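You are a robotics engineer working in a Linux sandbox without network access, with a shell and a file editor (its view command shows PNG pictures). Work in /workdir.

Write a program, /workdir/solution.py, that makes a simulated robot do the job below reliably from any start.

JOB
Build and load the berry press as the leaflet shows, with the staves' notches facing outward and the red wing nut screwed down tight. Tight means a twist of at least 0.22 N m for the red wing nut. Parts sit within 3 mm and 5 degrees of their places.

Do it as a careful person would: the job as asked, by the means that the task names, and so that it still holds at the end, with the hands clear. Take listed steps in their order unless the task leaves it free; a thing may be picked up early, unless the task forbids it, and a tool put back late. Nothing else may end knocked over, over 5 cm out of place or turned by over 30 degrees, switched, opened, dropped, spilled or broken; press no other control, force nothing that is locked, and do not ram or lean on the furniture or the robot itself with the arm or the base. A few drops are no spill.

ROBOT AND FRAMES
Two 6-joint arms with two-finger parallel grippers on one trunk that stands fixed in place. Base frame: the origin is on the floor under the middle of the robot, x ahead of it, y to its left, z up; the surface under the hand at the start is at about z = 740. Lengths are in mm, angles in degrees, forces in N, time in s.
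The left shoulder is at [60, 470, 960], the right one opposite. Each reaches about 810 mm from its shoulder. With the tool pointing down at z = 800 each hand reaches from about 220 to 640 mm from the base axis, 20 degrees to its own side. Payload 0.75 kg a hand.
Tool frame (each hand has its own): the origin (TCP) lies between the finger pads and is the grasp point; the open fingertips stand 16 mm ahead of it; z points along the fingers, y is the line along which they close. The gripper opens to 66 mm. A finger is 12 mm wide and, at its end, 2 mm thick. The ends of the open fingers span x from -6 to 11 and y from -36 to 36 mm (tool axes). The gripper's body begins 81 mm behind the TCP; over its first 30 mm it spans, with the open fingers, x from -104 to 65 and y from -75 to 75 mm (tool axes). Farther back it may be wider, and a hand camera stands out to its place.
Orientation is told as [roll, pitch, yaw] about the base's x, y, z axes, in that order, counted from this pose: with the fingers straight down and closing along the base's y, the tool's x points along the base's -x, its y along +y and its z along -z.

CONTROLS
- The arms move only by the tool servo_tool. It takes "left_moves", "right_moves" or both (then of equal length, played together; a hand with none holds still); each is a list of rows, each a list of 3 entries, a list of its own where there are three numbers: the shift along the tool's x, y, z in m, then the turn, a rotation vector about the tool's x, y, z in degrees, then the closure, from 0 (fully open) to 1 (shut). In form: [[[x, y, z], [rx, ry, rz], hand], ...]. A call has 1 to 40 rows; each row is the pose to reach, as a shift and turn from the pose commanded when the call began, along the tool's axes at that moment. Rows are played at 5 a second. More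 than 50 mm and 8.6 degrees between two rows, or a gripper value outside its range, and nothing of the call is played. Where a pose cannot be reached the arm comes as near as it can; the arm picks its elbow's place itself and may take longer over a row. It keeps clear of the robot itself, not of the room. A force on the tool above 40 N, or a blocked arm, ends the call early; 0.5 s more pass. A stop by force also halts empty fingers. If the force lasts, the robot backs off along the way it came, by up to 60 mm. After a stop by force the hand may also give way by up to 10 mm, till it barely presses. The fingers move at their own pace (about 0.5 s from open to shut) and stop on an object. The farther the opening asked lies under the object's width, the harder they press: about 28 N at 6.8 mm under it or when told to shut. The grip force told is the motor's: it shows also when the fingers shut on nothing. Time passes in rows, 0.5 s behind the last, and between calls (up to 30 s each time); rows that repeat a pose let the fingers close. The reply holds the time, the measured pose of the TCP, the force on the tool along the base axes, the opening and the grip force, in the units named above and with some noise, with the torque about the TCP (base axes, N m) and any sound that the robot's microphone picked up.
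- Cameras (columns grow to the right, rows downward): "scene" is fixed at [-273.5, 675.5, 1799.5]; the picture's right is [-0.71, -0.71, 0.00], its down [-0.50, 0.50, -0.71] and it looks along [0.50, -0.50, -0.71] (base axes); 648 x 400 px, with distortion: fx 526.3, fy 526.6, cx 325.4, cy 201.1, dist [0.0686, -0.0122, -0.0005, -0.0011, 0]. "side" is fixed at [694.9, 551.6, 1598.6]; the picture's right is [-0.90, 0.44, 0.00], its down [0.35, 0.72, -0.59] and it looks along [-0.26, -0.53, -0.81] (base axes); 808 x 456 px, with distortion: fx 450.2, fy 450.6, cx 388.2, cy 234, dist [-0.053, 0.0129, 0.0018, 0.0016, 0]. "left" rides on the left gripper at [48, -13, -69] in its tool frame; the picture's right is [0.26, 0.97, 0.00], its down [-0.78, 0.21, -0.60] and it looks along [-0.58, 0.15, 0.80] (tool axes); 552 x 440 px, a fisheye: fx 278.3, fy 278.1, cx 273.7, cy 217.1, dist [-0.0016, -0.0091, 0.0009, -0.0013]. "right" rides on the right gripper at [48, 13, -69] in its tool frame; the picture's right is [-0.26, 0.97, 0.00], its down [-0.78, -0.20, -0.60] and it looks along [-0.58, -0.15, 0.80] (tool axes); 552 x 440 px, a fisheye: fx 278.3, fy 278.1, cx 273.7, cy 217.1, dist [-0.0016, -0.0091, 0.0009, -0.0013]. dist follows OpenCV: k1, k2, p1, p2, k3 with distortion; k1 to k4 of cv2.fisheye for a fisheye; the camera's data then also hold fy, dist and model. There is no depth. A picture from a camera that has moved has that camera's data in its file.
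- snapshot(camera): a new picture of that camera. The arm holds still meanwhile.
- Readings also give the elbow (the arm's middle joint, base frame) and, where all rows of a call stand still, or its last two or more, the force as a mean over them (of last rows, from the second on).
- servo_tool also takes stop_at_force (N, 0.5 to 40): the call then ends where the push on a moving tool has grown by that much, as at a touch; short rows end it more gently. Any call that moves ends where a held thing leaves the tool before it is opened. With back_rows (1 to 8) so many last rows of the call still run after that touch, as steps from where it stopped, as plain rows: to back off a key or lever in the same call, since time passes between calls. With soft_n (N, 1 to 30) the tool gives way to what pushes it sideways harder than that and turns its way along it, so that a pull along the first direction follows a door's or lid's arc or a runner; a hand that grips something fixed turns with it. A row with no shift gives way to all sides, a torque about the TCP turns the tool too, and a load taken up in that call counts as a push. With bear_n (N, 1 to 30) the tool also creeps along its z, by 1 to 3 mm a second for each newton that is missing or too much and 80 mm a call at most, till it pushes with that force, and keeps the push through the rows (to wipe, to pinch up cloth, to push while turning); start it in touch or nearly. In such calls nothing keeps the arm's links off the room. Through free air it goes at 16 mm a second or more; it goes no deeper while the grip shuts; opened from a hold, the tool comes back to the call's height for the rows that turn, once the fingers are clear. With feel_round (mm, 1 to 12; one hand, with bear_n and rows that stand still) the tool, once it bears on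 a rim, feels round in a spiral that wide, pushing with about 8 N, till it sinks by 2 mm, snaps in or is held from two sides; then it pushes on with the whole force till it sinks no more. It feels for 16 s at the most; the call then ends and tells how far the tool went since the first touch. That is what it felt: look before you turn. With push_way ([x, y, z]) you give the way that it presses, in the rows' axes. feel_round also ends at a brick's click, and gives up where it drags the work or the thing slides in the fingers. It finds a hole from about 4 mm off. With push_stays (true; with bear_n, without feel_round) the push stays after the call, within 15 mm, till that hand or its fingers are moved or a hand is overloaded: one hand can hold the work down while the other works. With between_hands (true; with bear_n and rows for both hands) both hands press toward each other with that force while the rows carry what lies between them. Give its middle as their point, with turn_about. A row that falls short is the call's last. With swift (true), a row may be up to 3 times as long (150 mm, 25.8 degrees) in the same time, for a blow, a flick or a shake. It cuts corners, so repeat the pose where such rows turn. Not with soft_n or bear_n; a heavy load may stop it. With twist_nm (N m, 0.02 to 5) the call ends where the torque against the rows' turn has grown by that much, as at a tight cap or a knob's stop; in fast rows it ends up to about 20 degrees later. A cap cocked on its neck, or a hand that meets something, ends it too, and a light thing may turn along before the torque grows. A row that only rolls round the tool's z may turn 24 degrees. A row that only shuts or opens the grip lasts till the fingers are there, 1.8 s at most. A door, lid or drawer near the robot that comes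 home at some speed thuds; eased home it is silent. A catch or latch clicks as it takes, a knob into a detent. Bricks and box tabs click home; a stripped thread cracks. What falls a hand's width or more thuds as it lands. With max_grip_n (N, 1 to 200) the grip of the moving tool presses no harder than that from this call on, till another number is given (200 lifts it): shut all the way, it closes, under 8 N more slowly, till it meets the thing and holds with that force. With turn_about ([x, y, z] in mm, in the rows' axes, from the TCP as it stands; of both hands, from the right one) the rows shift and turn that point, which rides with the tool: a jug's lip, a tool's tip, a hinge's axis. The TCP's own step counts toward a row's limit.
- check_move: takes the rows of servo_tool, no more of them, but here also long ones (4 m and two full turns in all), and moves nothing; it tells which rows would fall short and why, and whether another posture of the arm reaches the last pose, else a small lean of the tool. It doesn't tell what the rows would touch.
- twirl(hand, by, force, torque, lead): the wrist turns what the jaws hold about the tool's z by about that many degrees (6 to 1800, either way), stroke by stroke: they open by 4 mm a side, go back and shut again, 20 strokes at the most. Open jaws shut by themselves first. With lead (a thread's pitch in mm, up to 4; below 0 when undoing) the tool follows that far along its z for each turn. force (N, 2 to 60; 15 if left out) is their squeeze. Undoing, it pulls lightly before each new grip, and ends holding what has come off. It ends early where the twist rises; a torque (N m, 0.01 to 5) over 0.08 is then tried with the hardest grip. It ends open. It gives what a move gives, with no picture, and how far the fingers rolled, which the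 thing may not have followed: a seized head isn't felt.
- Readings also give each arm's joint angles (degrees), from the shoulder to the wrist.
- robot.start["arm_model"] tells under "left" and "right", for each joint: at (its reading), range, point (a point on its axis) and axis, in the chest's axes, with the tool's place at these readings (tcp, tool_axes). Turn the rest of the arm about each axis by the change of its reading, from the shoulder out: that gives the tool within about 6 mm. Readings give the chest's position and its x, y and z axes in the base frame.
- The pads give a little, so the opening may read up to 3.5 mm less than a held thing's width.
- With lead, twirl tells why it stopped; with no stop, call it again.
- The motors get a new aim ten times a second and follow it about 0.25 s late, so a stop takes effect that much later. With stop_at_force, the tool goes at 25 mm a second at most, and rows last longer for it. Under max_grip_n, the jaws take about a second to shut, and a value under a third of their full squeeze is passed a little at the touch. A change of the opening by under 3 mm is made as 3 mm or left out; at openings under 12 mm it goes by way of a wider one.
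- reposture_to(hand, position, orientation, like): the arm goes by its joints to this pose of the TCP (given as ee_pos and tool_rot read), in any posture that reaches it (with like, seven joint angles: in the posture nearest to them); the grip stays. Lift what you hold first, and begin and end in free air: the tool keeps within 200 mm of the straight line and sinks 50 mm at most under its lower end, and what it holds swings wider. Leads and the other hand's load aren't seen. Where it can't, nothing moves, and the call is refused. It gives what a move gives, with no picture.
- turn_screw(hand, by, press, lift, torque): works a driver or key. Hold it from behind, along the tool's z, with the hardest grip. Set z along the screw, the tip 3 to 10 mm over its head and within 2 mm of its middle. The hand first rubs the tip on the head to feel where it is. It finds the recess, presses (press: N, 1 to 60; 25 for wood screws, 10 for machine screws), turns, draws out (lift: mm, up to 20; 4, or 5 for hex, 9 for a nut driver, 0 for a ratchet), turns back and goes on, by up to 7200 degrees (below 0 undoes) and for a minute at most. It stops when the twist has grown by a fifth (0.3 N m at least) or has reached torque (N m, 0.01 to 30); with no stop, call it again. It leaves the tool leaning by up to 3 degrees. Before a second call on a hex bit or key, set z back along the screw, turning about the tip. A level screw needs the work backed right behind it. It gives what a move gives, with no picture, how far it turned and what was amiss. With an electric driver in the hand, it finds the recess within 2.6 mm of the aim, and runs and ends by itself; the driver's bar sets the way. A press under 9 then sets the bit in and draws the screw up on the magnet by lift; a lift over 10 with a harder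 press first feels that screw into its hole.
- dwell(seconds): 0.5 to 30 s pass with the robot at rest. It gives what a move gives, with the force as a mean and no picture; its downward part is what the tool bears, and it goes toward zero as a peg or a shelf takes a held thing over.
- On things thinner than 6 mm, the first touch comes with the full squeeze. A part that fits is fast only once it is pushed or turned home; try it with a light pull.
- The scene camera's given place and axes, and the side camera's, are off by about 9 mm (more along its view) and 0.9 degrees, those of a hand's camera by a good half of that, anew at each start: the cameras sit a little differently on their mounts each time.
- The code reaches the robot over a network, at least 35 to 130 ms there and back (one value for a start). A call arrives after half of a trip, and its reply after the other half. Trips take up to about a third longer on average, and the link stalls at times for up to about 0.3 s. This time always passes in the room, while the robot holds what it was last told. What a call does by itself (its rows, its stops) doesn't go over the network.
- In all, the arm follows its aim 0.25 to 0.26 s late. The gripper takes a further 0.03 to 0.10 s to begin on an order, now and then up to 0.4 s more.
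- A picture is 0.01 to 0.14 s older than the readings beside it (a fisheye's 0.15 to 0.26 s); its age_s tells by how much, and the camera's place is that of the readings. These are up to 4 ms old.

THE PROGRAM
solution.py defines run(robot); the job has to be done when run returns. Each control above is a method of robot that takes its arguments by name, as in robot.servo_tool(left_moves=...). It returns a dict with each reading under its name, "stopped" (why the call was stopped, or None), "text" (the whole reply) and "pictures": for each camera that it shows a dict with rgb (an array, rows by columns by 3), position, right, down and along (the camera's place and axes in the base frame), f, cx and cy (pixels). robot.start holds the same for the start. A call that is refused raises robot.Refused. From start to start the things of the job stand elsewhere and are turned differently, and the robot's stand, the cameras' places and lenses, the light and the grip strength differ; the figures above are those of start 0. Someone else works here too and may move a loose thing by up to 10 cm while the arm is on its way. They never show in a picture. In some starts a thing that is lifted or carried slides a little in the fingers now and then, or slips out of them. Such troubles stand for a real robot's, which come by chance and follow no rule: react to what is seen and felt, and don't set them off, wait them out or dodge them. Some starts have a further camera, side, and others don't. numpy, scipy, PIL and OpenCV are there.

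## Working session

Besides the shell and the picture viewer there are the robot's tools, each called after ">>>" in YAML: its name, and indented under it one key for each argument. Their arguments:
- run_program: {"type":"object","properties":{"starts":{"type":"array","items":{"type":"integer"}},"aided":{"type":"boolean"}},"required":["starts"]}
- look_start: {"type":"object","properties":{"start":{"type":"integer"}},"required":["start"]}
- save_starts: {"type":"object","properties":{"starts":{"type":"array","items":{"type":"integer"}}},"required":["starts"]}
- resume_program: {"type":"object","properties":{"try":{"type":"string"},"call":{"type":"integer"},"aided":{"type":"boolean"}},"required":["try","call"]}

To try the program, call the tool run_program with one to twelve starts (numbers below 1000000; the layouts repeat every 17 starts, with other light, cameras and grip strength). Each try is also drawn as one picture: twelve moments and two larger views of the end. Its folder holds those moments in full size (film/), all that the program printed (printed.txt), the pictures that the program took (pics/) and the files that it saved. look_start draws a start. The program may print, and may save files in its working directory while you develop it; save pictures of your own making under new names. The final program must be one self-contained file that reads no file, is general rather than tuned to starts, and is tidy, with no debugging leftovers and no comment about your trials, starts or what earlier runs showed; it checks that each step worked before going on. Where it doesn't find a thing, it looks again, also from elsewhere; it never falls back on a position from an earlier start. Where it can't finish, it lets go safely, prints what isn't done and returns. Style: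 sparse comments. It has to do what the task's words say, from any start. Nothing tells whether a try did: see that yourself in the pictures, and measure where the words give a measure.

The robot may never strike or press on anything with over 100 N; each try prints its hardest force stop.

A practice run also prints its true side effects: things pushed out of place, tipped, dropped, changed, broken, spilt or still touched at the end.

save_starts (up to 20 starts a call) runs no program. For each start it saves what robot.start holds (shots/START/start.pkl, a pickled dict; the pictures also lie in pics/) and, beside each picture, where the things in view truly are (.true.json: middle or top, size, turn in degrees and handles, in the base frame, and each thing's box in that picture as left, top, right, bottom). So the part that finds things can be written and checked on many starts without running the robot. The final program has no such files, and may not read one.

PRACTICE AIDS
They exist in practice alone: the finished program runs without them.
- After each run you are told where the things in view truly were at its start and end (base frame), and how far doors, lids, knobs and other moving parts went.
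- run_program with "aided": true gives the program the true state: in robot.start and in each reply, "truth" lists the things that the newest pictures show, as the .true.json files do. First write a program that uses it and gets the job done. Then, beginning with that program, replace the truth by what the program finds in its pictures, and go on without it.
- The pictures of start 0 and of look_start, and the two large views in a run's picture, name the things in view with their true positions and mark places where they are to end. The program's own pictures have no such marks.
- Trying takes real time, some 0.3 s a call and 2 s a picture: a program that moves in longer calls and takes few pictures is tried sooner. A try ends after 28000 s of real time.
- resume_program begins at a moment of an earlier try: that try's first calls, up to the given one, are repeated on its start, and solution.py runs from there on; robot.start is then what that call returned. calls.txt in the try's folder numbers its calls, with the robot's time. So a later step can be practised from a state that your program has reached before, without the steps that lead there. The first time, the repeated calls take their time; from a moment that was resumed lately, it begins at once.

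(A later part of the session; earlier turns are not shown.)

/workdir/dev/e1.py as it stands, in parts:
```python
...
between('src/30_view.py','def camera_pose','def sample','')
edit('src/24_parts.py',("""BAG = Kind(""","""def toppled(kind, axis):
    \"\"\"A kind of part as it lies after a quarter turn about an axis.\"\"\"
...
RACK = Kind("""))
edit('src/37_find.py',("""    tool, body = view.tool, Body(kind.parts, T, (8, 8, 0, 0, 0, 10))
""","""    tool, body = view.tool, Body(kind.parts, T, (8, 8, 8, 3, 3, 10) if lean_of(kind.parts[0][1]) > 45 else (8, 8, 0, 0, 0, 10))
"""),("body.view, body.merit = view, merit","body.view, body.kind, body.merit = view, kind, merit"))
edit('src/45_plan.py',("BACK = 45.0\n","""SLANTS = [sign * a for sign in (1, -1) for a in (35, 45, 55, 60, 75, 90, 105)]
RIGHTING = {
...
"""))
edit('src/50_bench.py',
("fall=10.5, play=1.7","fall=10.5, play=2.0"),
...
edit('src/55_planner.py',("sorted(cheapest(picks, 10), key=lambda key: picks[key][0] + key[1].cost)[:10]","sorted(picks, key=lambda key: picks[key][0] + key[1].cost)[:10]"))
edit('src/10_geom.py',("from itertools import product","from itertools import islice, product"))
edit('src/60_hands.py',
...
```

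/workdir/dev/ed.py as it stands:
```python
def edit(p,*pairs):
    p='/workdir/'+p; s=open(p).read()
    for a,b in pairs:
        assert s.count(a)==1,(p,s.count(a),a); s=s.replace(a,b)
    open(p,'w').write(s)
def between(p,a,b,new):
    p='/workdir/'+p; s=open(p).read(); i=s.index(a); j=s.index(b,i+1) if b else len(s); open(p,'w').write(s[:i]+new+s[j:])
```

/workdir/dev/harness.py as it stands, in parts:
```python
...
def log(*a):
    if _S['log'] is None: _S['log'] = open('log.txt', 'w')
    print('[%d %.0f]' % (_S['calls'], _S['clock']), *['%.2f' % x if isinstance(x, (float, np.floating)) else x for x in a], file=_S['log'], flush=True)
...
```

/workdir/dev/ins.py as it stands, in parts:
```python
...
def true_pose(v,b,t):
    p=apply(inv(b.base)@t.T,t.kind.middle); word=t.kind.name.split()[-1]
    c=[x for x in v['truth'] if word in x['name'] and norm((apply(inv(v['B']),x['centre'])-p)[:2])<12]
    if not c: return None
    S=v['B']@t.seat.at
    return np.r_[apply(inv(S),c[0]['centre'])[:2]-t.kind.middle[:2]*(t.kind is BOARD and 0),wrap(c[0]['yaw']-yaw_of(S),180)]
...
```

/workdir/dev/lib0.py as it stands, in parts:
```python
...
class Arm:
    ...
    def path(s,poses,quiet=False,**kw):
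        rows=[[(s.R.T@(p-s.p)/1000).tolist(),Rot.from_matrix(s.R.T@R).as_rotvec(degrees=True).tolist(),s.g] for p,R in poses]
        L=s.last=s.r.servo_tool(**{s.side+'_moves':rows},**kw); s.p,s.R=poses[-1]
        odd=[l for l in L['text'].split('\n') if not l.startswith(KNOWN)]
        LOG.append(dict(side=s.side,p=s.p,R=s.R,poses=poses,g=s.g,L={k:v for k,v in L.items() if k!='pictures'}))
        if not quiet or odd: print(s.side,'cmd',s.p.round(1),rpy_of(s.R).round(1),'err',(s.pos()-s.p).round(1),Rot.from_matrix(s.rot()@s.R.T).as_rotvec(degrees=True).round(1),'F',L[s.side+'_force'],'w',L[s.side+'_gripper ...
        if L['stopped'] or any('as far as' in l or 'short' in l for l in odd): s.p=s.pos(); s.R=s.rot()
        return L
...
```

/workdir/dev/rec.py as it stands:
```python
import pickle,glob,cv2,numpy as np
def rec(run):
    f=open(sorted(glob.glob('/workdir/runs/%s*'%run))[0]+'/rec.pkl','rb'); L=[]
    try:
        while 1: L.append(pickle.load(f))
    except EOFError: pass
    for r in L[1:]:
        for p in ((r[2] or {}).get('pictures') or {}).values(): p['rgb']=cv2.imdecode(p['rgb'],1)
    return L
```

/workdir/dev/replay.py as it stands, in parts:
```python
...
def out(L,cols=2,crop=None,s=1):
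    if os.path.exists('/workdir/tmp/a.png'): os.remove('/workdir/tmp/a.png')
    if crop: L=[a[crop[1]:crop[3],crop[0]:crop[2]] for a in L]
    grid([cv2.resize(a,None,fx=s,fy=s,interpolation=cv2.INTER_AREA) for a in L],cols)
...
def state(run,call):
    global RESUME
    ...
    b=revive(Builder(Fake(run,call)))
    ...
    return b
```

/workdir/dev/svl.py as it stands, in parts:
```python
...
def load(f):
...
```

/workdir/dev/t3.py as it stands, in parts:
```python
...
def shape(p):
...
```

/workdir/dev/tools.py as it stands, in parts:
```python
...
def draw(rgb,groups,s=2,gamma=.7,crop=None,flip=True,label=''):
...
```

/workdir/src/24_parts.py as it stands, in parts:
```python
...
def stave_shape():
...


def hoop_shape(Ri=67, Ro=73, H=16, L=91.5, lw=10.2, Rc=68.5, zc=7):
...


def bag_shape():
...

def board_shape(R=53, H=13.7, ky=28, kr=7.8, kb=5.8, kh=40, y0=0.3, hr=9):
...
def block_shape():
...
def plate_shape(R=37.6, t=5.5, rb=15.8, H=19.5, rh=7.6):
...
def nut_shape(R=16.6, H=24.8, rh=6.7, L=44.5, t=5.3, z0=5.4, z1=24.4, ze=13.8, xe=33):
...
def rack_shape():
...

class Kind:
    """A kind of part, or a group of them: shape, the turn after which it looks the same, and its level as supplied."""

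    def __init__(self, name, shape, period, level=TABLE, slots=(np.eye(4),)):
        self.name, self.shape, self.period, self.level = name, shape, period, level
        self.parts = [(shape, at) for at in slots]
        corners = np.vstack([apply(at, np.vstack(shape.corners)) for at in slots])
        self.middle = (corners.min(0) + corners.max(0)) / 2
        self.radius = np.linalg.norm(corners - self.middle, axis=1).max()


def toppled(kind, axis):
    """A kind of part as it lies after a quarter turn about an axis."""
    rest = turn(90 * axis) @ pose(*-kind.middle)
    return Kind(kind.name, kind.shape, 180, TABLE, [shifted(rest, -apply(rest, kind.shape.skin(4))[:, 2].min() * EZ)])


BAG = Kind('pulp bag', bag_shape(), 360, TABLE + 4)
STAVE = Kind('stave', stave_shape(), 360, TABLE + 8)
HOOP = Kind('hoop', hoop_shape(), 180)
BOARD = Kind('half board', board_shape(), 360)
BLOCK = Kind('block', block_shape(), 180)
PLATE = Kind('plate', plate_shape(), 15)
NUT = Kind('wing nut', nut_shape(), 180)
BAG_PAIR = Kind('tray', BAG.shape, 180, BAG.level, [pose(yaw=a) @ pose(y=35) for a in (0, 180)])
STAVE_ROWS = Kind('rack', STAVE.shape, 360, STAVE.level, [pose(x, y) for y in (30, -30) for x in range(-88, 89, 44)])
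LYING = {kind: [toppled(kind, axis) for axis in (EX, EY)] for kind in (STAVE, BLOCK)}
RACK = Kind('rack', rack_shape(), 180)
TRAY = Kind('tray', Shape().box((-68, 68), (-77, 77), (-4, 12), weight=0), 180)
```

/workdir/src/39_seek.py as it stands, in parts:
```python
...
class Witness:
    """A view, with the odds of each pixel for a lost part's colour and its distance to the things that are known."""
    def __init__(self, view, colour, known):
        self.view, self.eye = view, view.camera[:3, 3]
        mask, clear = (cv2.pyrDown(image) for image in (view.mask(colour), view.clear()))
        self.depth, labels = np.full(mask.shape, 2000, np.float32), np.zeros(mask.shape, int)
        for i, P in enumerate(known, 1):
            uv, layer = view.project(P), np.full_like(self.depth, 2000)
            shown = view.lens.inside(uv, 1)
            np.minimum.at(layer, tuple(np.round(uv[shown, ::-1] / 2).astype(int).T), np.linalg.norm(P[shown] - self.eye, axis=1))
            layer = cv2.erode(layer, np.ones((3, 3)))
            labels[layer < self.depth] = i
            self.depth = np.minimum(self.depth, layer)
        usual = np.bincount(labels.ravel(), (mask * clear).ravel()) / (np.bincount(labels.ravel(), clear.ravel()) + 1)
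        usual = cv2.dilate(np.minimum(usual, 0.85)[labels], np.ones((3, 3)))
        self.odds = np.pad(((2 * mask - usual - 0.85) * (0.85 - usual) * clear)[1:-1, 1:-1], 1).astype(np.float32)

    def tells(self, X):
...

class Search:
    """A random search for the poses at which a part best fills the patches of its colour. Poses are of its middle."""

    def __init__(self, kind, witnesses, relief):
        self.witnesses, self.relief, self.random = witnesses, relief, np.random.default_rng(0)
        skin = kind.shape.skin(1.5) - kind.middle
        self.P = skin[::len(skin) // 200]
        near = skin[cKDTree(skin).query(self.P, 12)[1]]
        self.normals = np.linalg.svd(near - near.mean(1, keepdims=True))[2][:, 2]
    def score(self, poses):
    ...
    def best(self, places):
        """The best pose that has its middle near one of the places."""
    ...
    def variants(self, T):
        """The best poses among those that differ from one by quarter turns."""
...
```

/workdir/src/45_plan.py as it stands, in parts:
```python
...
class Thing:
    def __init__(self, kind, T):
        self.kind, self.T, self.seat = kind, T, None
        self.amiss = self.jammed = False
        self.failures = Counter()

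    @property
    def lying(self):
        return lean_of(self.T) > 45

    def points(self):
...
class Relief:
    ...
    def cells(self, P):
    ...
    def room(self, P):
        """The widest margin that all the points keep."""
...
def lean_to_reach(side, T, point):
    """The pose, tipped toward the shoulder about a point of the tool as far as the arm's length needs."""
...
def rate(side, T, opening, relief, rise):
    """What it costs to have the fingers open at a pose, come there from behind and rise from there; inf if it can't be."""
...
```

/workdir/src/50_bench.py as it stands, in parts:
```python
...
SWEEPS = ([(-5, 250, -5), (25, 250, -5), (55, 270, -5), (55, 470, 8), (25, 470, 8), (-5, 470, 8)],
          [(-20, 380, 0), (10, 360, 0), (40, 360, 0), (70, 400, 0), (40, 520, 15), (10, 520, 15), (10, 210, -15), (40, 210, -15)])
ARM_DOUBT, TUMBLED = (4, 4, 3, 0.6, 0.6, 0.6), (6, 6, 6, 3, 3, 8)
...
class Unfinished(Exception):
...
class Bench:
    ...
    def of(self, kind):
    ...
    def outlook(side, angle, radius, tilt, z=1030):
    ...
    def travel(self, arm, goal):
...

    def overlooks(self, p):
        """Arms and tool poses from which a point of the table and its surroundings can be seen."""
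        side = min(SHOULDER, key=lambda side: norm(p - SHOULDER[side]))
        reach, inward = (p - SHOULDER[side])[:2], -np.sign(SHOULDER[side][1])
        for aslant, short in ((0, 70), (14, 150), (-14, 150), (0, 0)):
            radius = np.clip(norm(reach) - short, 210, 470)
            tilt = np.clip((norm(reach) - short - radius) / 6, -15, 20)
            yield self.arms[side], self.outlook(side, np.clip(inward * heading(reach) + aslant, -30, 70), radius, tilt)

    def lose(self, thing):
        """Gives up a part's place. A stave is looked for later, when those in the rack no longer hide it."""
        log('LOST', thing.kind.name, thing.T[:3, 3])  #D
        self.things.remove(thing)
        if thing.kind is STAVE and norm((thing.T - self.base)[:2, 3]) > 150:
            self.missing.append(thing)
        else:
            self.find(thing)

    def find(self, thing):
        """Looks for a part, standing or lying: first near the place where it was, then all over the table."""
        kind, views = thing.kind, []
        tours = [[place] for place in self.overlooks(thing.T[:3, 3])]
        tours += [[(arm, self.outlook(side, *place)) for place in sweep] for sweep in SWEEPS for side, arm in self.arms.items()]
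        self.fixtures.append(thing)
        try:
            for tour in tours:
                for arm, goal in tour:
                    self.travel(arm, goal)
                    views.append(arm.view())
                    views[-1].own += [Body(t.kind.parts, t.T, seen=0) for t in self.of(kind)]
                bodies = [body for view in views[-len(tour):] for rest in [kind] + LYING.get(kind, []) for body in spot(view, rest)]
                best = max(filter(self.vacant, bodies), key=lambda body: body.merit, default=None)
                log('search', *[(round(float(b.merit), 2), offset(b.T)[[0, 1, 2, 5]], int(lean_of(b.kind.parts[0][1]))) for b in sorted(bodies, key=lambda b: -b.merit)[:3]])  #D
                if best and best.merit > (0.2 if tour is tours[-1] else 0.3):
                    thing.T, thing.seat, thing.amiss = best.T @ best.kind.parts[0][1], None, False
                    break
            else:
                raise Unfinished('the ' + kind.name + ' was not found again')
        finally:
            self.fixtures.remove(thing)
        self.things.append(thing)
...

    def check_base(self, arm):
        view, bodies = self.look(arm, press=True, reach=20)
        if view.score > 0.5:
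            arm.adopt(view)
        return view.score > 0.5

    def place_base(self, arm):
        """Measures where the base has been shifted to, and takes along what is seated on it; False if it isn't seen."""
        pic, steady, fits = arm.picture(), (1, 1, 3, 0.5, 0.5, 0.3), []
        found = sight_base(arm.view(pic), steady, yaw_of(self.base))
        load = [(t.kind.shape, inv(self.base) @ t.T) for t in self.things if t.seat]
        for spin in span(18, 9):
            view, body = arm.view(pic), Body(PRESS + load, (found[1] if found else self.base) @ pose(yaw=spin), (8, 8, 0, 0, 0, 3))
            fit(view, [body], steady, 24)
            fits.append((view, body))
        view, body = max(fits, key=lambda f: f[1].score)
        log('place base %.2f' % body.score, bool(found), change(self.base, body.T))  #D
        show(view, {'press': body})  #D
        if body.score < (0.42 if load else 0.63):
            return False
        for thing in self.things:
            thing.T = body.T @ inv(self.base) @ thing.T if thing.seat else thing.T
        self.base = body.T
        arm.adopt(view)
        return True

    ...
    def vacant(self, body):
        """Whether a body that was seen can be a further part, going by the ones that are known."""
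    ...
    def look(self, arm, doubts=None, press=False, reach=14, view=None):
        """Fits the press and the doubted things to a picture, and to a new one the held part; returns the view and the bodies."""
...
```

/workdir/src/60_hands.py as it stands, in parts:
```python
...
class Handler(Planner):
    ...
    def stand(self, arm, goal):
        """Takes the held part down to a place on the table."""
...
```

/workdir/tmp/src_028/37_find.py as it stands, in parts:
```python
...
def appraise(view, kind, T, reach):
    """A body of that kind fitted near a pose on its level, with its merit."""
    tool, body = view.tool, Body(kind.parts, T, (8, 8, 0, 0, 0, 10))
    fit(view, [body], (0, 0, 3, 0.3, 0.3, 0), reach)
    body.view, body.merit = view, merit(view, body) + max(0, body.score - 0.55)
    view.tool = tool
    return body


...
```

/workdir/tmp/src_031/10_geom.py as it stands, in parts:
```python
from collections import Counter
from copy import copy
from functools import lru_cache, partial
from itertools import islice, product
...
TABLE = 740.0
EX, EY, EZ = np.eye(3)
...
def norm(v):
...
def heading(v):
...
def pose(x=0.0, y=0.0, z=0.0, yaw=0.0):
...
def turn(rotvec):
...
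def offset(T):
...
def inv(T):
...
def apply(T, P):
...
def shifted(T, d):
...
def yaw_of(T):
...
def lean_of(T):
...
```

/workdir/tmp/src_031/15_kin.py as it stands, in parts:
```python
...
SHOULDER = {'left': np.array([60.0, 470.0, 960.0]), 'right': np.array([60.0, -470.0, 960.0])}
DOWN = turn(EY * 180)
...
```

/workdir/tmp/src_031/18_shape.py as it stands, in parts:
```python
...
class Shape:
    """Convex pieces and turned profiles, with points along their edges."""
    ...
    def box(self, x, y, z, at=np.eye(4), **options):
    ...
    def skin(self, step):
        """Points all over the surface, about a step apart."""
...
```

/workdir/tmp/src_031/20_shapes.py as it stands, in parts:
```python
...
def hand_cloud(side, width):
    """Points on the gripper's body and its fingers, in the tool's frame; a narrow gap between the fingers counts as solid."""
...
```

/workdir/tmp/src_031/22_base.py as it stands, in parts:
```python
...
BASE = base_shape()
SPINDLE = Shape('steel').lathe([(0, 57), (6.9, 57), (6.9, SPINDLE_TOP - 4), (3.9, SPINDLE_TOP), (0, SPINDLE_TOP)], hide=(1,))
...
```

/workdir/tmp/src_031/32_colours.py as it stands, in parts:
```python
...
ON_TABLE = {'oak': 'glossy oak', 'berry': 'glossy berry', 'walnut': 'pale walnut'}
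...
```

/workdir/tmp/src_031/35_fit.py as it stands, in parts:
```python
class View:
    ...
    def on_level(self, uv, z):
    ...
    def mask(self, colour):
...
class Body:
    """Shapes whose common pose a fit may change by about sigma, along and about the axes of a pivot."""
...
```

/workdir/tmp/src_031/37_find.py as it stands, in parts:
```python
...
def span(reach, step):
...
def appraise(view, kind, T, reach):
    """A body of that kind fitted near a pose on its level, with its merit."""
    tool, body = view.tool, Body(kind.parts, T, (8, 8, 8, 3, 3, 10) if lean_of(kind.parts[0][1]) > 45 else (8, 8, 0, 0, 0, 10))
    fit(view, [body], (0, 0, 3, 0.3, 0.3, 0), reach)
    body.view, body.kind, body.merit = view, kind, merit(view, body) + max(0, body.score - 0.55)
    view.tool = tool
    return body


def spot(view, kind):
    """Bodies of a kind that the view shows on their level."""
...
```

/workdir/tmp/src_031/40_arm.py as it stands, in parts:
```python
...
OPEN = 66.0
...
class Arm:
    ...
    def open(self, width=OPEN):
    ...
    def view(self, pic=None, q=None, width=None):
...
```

```bash
cd /workdir/dev; python3 sk.py 031_start72 STAVE 355 357 / 359 361 363 365; cp ../tmp/a.png ../tmp/a1.png; python3 sk.py 030_start68 STAVE 91 / 93 95 97 100;  cp ../tmp/a.png ../tmp/a2.png; python3 sk.py 031_start74 BOARD 484 486 / ; cp ../tmp/a.png ../tmp/a3.png; python3 -c "
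import cv2,numpy as np
cv2.imwrite('../tmp/a.png',np.vstack([cv2.imread('../tmp/a%d.png'%i) for i in (1,2,3)]))"
```

```text
wit 0.13010263442993164
far 0.5584917068481445 [418.6 213.5 845. ] 134.35400393332907 (array([0.], dtype=float32), array([0.], dtype=float32))
near 1.4140169620513916
[438.1 227.3 897.8] lean 41 [ 0.6 -0.1  0.8] [0. 0.] [0.  0.  0.4 0. ] 0.10 [1.3 1.7]
[434.9 224.5 907.6] lean 109 [-0.8  0.4 -0.3] [0. 0.] [0.  0.  0.6 0. ] 0.16 [6.2 3.6]
[418.9 234.6 904.6] lean 50 [-0.8  0.2  0.6] [0. 0.] [0.  0.  0.5 0. ] 0.11 [1.9 2.7]
[435.1 213.7 908.9] lean 110 [ 0.5 -0.8 -0.3] [0. 0.] [0.  0.  0.4 0. ] 0.10 [2.1 5.7]
[432.7 207.7 894.1] lean 129 [ 0.5  0.6 -0.6] [0. 0.] [0.  0.  0.3 0. ] 0.09 [0. 0.]
[422.8 218.4 907.4] lean 120 [-0.8  0.4 -0.5] [0. 0.] [0.  0.  0.5 0. ] 0.12 [1.5 3. ]
[411.9 214.5 899.7] lean 100 [-0.9  0.4 -0.2] [0. 0.] [0.  0.  0.5 0. ] 0.12 [4.7 6.7]
[426.6 218.8 900.6] lean 96 [ 0.1 -1.  -0.1] [0. 0.] [0.  0.  0.3 0. ] 0.08 [0. 0.]
[426.3 220.8 907.8] lean 62 [0.6 0.7 0.5] [0. 0.] [0.  0.  0.5 0. ] 0.12 [1.1 1.2]
wit 0.07878994941711426
far 0.316547155380249 [399.1 155.4 783.7] 52.57478445914651 (array([0.], dtype=float32), array([0.5], dtype=float32))
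near 1.517643928527832
[398.3 156.9 755.2] lean 89 [-1.  -0.1  0. ] [0.8 0.7] [0.9 0.7 0.8 0.7] 0.79 [5.1 6.3]
[399.5 155.7 754.2] lean 89 [ 1.  -0.1  0. ] [0.8 0.7] [0.7 0.6 0.6 0.6] 0.62 [4.9 6.9]
[398.3 158.  755.6] lean 91 [ 1.   0.1 -0. ] [0.8 0.7] [0.7 0.6 0.6 0.8] 0.67 [4.  8.9]
[400.9 156.2 754.3] lean 87 [-1.  0.  0.] [0.8 0.7] [0.7 0.6 0.6 0.5] 0.60 [3.5 4.3]
[398.2 151.6 749.5] lean 90 [-0.2  1.   0. ] [0.7 0.5] [0.6 0.5 0.6 0.4] 0.56 [ 7.1 14.2]
[398.1 154.6 753. ] lean 96 [ 0.4 -0.9 -0.1] [0.7 0.5] [0.6 0.3 0.6 0.4] 0.48 [ 3.7 11. ]
[397.6 153.  750.1] lean 86 [-0.2 -1.   0.1] [0.7 0.5] [0.5 0.4 0.6 0.3] 0.46 [16.9 14.2]
[396.1 153.6 750.8] lean 86 [0.2 1.  0.1] [0.7 0.5] [0.5 0.4 0.6 0.3] 0.47 [19.7  8.8]
[385.3 145.1 760.3] lean 77 [-0.5 -0.9  0.2] [0.3 0.2] [0.2 0.2 0.2 0.6] 0.26 [ 7.6 23.3]
wit 0.14203333854675293
far 0.5389525890350342 [230.1  88.5 793.5] 123.57309783279395 (array([0.], dtype=float32), array([0.5], dtype=float32))
```

View /workdir/tmp/a.png

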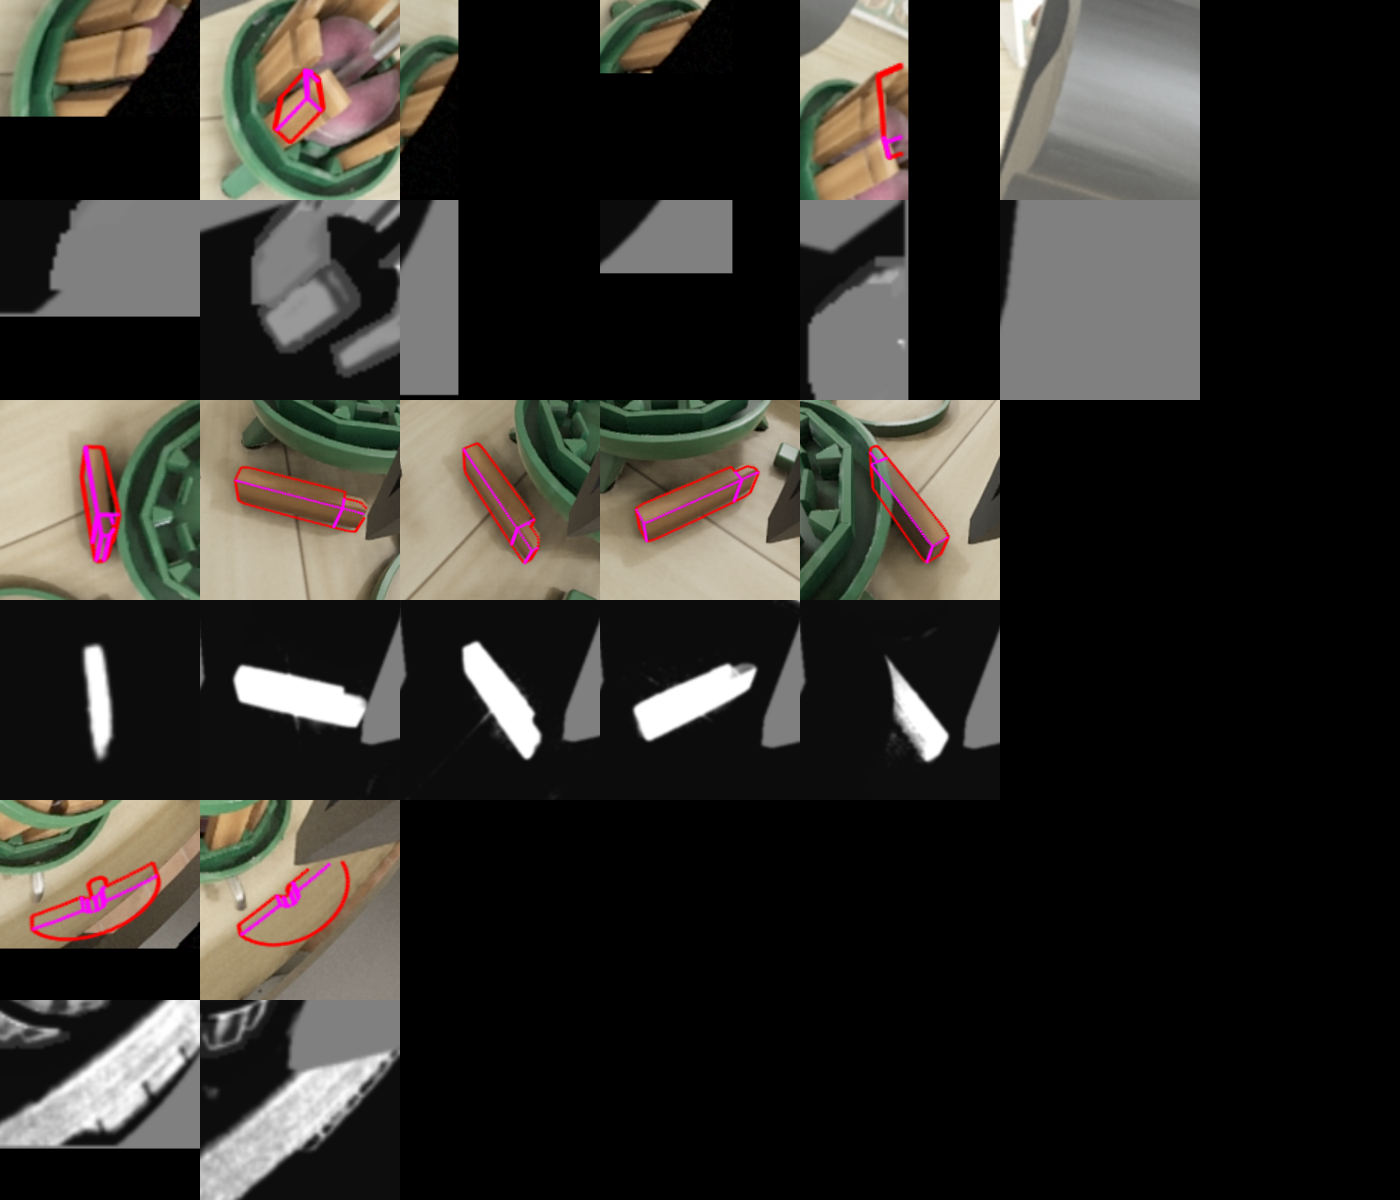

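```bash
cd /workdir/dev; cat > sk2.py <<'EOF'
from replay import *
def known(b): return [apply(b.base, np.vstack([BASE.skin(1.5), SPINDLE.skin(1.5)]))]+[t.points() for t in b.things+[f for f in b.fixtures if f.kind in (RACK,TRAY)]]
L=[]
for a in sys.argv[1:]:
    run,kind,c=a.split(','); kind=globals()[kind]; b=state(run,int(c)); v=b.arm.view(); w=Witness(v,kind.shape.colour,known(b))
    o=cv2.resize(np.clip(128+w.odds*160,0,255).astype(np.uint8),tuple(v.lens.size))[::-1,::-1]
    L.append(np.vstack([draw(v.pic['rgb'],[],s=1,label=c),np.dstack([o]*3)]))
out(L,4,s=.6)
EOF
python3 sk2.py 031_start72,STAVE,355 031_start72,STAVE,357 031_start74,BOARD,484 031_start74,BOARD,486
```

```text
(no output)
```

View /workdir/tmp/a.png

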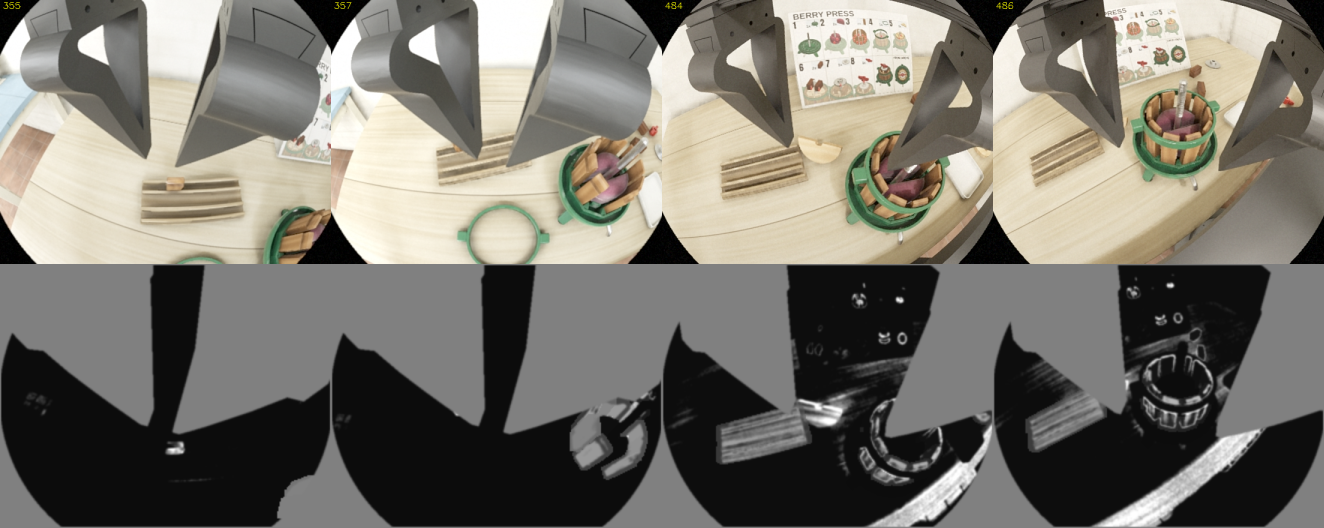

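```bash
cd /workdir && cat > /tmp/e2.py <<'EOF'
import sys; sys.path.insert(0,'/workdir/dev')
from ed import *
edit('src/39_seek.py',
 ("        self.depth, labels = np.full(mask.shape, 2000, np.float32), np.zeros(mask.shape, int)\n        for i, P in enumerate(known, 1):\n",
  "        pixels = 2 * np.dstack(np.meshgrid(*map(np.arange, mask.shape[::-1])))\n"
  "        labels = np.clip(view.on_level(pixels, TABLE)[:, 0] // 12, 0, 79).astype(int).reshape(mask.shape)  # strips along the grain\n"
  "        self.depth = np.full(mask.shape, 2000, np.float32)\n        for i, P in enumerate(known, 80):\n"),
 ("class Search:",'''def leads(witnesses, places, radius):
    """Places round which the views show unexplained colour, the likeliest first; `places` is a grid in x, y and z."""
    odds = np.array([witness.tells(places) for witness in witnesses])
    votes = np.maximum(np.maximum(odds, 0.5 * odds).sum(0).max(2), 0)
    votes = cv2.GaussianBlur(votes, (0, 0), radius / 18)
    while votes.max() > 0.04:
        p = places[np.unravel_index(votes.argmax(), votes.shape)][0]
        votes[np.linalg.norm(places[:, :, 0, :2] - p[:2], axis=2) < 60] = 0
        yield p


class Search:'''),
)
between('src/50_bench.py','    def overlooks(self, p):','    def check_base(self, arm):','''    def overlooks(self, p):
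        """Arms and tool poses from which a point of the table and its surroundings can be seen."""
        side = min(SHOULDER, key=lambda side: norm(p - SHOULDER[side]))
        reach, inward = (p - SHOULDER[side])[:2], -np.sign(SHOULDER[side][1])
        for aslant, short in ((0, 70), (14, 130), (-14, 130), (0, 0)):
            radius = np.clip(norm(reach) - short, 210, 470)
            tilt = np.clip((norm(reach) - short - radius) / 6, -15, 20)
            T = self.outlook(side, np.clip(inward * heading(reach) + aslant, -30, 70), radius, tilt)
            yield self.arms[side], T @ pose(yaw=2.2 * inward * aslant)

    def lose(self, thing):
        """Gives up a part's place. A stave is looked for later, when those in the rack no longer hide it."""
        log('LOST', thing.kind.name, thing.T[:3, 3])  #D
        self.things.remove(thing)
        if thing.kind is STAVE and norm((thing.T - self.base)[:2, 3]) > 150:
            self.missing.append(thing)
        else:
            self.find(thing)

    def witness(self, arm, goal, colour):
        self.travel(arm, goal)
        if arm.width < OPEN - 4:
            arm.open()
        press = apply(self.base, np.vstack([BASE.skin(1.5), SPINDLE.skin(1.5)]))
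        return Witness(arm.view(), colour, [press] + [t.points() for t in self.things + self.fixtures if t.kind is not HEAP])

    def places(self, p, reach):
        """A grid of points round a place, at several heights over what stands there."""
        x, y = np.clip(p[0] + span(reach, 6), self.front - 30, 720), np.clip(p[1] + span(reach, 6), -700, 700)
        P, relief = np.stack(np.meshgrid(np.unique(x), np.unique(y), 0.0), -1), self.relief()
        ground = np.maximum(relief.levels[0][relief.cells(P.reshape(-1, 3))], TABLE).reshape(*P.shape[:3], 1)
        return P + (ground + np.array([[6], [18], [35], [60]])) * EZ

    def find(self, thing):
        """Looks for a part: first near the place where it was, then all over the table."""
        kind, p, witnesses, tried = thing.kind, thing.T[:3, 3], [], []
        near = list(self.overlooks(p))
        tours = [(near[:1], 0), (near[1:3], 170), (near[3:], 250)]
        tours += [([(arm, self.outlook(side, *place)) for place in sweep], 1200) for sweep in SWEEPS for side, arm in self.arms.items()]
        shaken, thing.shaken, thing.seat, thing.amiss = thing.shaken, True, None, False
        for tour, reach in tours:
            with self.avoiding(p):
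                witnesses += [self.witness(arm, goal, kind.shape.colour) for arm, goal in tour]
            for witness in witnesses[-len(tour):]:
                witness.view.own += [Body(t.kind.parts, t.T, seen=0) for t in self.of(kind)]
            bodies = [body for witness in witnesses[-len(tour):] for body in spot(witness.view, kind)]
            bodies = sorted((b for b in bodies if b.merit > 0.2 and self.vacant(b)), key=lambda b: -b.merit)
            log('search', *[(round(float(b.merit), 2), offset(b.T)[[0, 1, 2, 5]]) for b in bodies[:3]])  #D
            if bodies and bodies[0].merit > 0.3 and not shaken:
                thing.T = bodies[0].T
                return self.things.append(thing)
            hints = [b.T[:3, 3] for b in bodies[:1]] + list(leads(witnesses, self.places(p, reach), kind.radius)) if reach else []
            for hint in islice((h for h in hints if all(norm((h - old)[:2]) > 40 for old in tried)), 3):
                tried.append(hint)
                if self.study(thing, hint, [b.T for b in bodies]):
                    return self.things.append(thing)
        raise Unfinished('the ' + kind.name + ' was not found again')

    @contextmanager
    def avoiding(self, p):
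        """Keeps the hands off a place where something may stand."""
        self.fixtures.append(Thing(HEAP, pose(p[0], p[1], TABLE)))
        try:
            yield
        finally:
            self.fixtures.pop()

    def vantages(self, p):
        """An arm and tool poses from which it sees a point from near by and from several sides."""
        side, relief = min(SHOULDER, key=lambda side: norm(p - SHOULDER[side])), self.relief()
        goals = []
        for aslant in (-90, -45, 0, 45, 90):
            points = [np.array([-60, 0, height]) for height in (110, 150, 190)]
            ways = [lean_to_reach(side, pose(*p, heading(p - SHOULDER[side]) + aslant) @ pose(*point) @ DOWN, point) for point in points]
            goals += [T for T in ways if rate(side, T, OPEN, relief, 0) < np.inf and relief.room(apply(T, hand_cloud(side, OPEN))) > 7][:1]
        return self.arms[side], goals

    def study(self, thing, p, hunches):
        """Looks at a place from several sides for a part in any attitude; False if it isn't there."""
        kind, places, middle = thing.kind, self.places(p, 42).reshape(-1, 3), pose(*thing.kind.middle)
        with self.avoiding(p):
            arm, goals = self.vantages(np.r_[p[:2], np.median(places[:, 2]) - 5])
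            witnesses = [self.witness(arm, goal, ON_TABLE.get(kind.shape.colour, kind.shape.colour)) for goal in goals]
        if not witnesses:
            return False
        search, fits = Search(kind, witnesses, self.relief()), []
        for T in search.variants(search.best(places)) + [T @ middle for T in hunches if norm((T[:3, 3] - p)[:2]) < 50][:2]:
            probe, scores = Thing(kind, T @ inv(middle)), []
            for witness in witnesses:
                body = self.look(arm, {probe: TUMBLED}, False, 12, copy(witness.view))[1][probe]
                scores.append((body.score, body.count))
                probe.T = body.T if body.score > 0.4 and body.count > 25 else probe.T
            scores, counts = np.transpose(scores)
            fits.append((np.average(scores, weights=counts), search.score((probe.T @ middle)[None])[1][0], counts.sum(), probe.T))
            log('  fit', *fits[-1][:3], T[:3, 3], T[2, :3], scores)  #D
        edges, colour, count, T = max(fits, key=lambda f: f[0] + 0.5 * f[1])
        log('study', kind.name, p, len(goals), edges, colour, count, apply(T, kind.middle), 'lean %.0f' % lean_of(T), true_pose(kind, T))  #D
        if edges < 0.4 or colour < 0.1 or count < 80:
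            return False
        thing.T = kind.settled(T)
        return True

''')
edit('src/50_bench.py',
 ("        for thing in self.things:\n            if thing is arm.held:","        for thing in dict.fromkeys([*self.things, *doubts]):\n            if thing is arm.held:"),
)
edit('src/10_geom.py',("from copy import copy\n","from contextlib import contextmanager\nfrom copy import copy\n"))
between('src/24_parts.py','class Kind:',None,'''class Kind:
    """A kind of part, or a group of them: shape, the turn after which it looks the same, and its level as supplied."""

    def __init__(self, name, shape, period, level=TABLE, slots=(np.eye(4),), reversible=False):
        self.name, self.shape, self.period, self.level, self.reversible = name, shape, period, level, reversible
        self.parts = [(shape, at) for at in slots]
        corners = np.vstack([apply(at, np.vstack(shape.corners)) for at in slots])
        self.middle = (corners.min(0) + corners.max(0)) / 2
        self.radius = np.linalg.norm(corners - self.middle, axis=1).max()

    def resting(self, rotvec):
        """The pose, over the origin and touching its level, of a part that is turned so."""
        T = turn(rotvec) @ pose(*-self.middle)
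        return shifted(T, -apply(T, self.shape.skin(4))[:, 2].min() * EZ)

    def settled(self, T):
        """A measured pose, made upright where it is nearly so and kept out of the table."""
        if self.reversible and lean_of(T) > 90:
            T = T @ pose(*self.middle) @ turn(180 * EX) @ pose(*-self.middle)
        p = apply(T, self.middle)
        for level in (TABLE, self.level):
            if lean_of(T) < 6 and abs(p[2] - self.middle[2] - level) < 4.5:
                return pose(p[0], p[1], level, yaw_of(T)) @ pose(*-self.middle[:2])
        return shifted(T, max(0, TABLE - apply(T, self.shape.skin(4))[:, 2].min()) * EZ)


BAG = Kind('pulp bag', bag_shape(), 360, TABLE + 4)
STAVE = Kind('stave', stave_shape(), 360, TABLE + 8)
HOOP = Kind('hoop', hoop_shape(), 180, reversible=True)
BOARD = Kind('half board', board_shape(), 360)
BLOCK = Kind('block', block_shape(), 180, reversible=True)
PLATE = Kind('plate', plate_shape(), 15)
NUT = Kind('wing nut', nut_shape(), 180)
BAG_PAIR = Kind('tray', BAG.shape, 180, BAG.level, [pose(yaw=a) @ pose(y=35) for a in (0, 180)])
STAVE_ROWS = Kind('rack', STAVE.shape, 360, STAVE.level, [pose(x, y) for y in (30, -30) for x in range(-88, 89, 44)])
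RACK = Kind('rack', rack_shape(), 180)
TRAY = Kind('tray', Shape().box((-68, 68), (-77, 77), (-4, 12), weight=0), 180)
HEAP = Kind('heap', Shape().box((-45, 45), (-45, 45), (95, 100), weight=0), 90)
''')
edit('src/37_find.py',("Body(kind.parts, T, (8, 8, 8, 3, 3, 10) if lean_of(kind.parts[0][1]) > 45 else (8, 8, 0, 0, 0, 10))","Body(kind.parts, T, (8, 8, 0, 0, 0, 10))"))
edit('src/45_plan.py',
 ("        self.amiss = self.jammed = False\n","        self.amiss = self.jammed = self.shaken = False\n"),
 ("    def lying(self):\n        return lean_of(self.T) > 45\n","    def tumbled(self):\n        return not self.seat and lean_of(self.T) > 2\n"),
)
EOF
python3 /tmp/e2.py; sed -n 1,12p dev/harness.py >/dev/null; python3 - <<'EOF'
import sys; sys.path.insert(0,'/workdir/dev')
from rec import rec
import json,glob
print(json.dumps(json.load(open(glob.glob('/workdir/shots/0/pics/*scene*.true.json')[0])))[:900])
EOF
```

```text
{"time_s": 0.0, "things": [{"name": "press base", "centre": [372.0, 18.0, 848.0], "size": [198.0, 233.0, 216.0], "yaw": -84.0, "tilt": 0, "foot_top_z": [740.0, 956.0], "box": [311, 176, 369, 269]}, {"name": "oak stave", "centre": [458.0, 373.0, 795.0], "size": [29.0, 14.0, 95.0], "yaw": -63.0, "tilt": 0, "foot_top_z": [748.0, 843.0], "box": [187, 268, 205, 303]}, {"name": "oak stave", "centre": [479.0, 334.0, 795.0], "size": [29.0, 14.0, 95.0], "yaw": -63.0, "tilt": 0, "foot_top_z": [748.0, 843.0], "box": [197, 254, 213, 288]}, {"name": "oak stave", "centre": [499.0, 295.0, 795.0], "size": [29.0, 14.0, 95.0], "yaw": -63.0, "tilt": 0, "foot_top_z": [748.0, 843.0], "box": [206, 240, 221, 274]}, {"name": "oak stave", "centre": [519.0, 255.0, 795.0], "size": [29.0, 14.0, 95.0], "yaw": -63.0, "tilt": 0, "foot_top_z": [748.0, 843.0], "box": [214, 227, 230, 260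]}, {"name": "oak stave", "centre"
```

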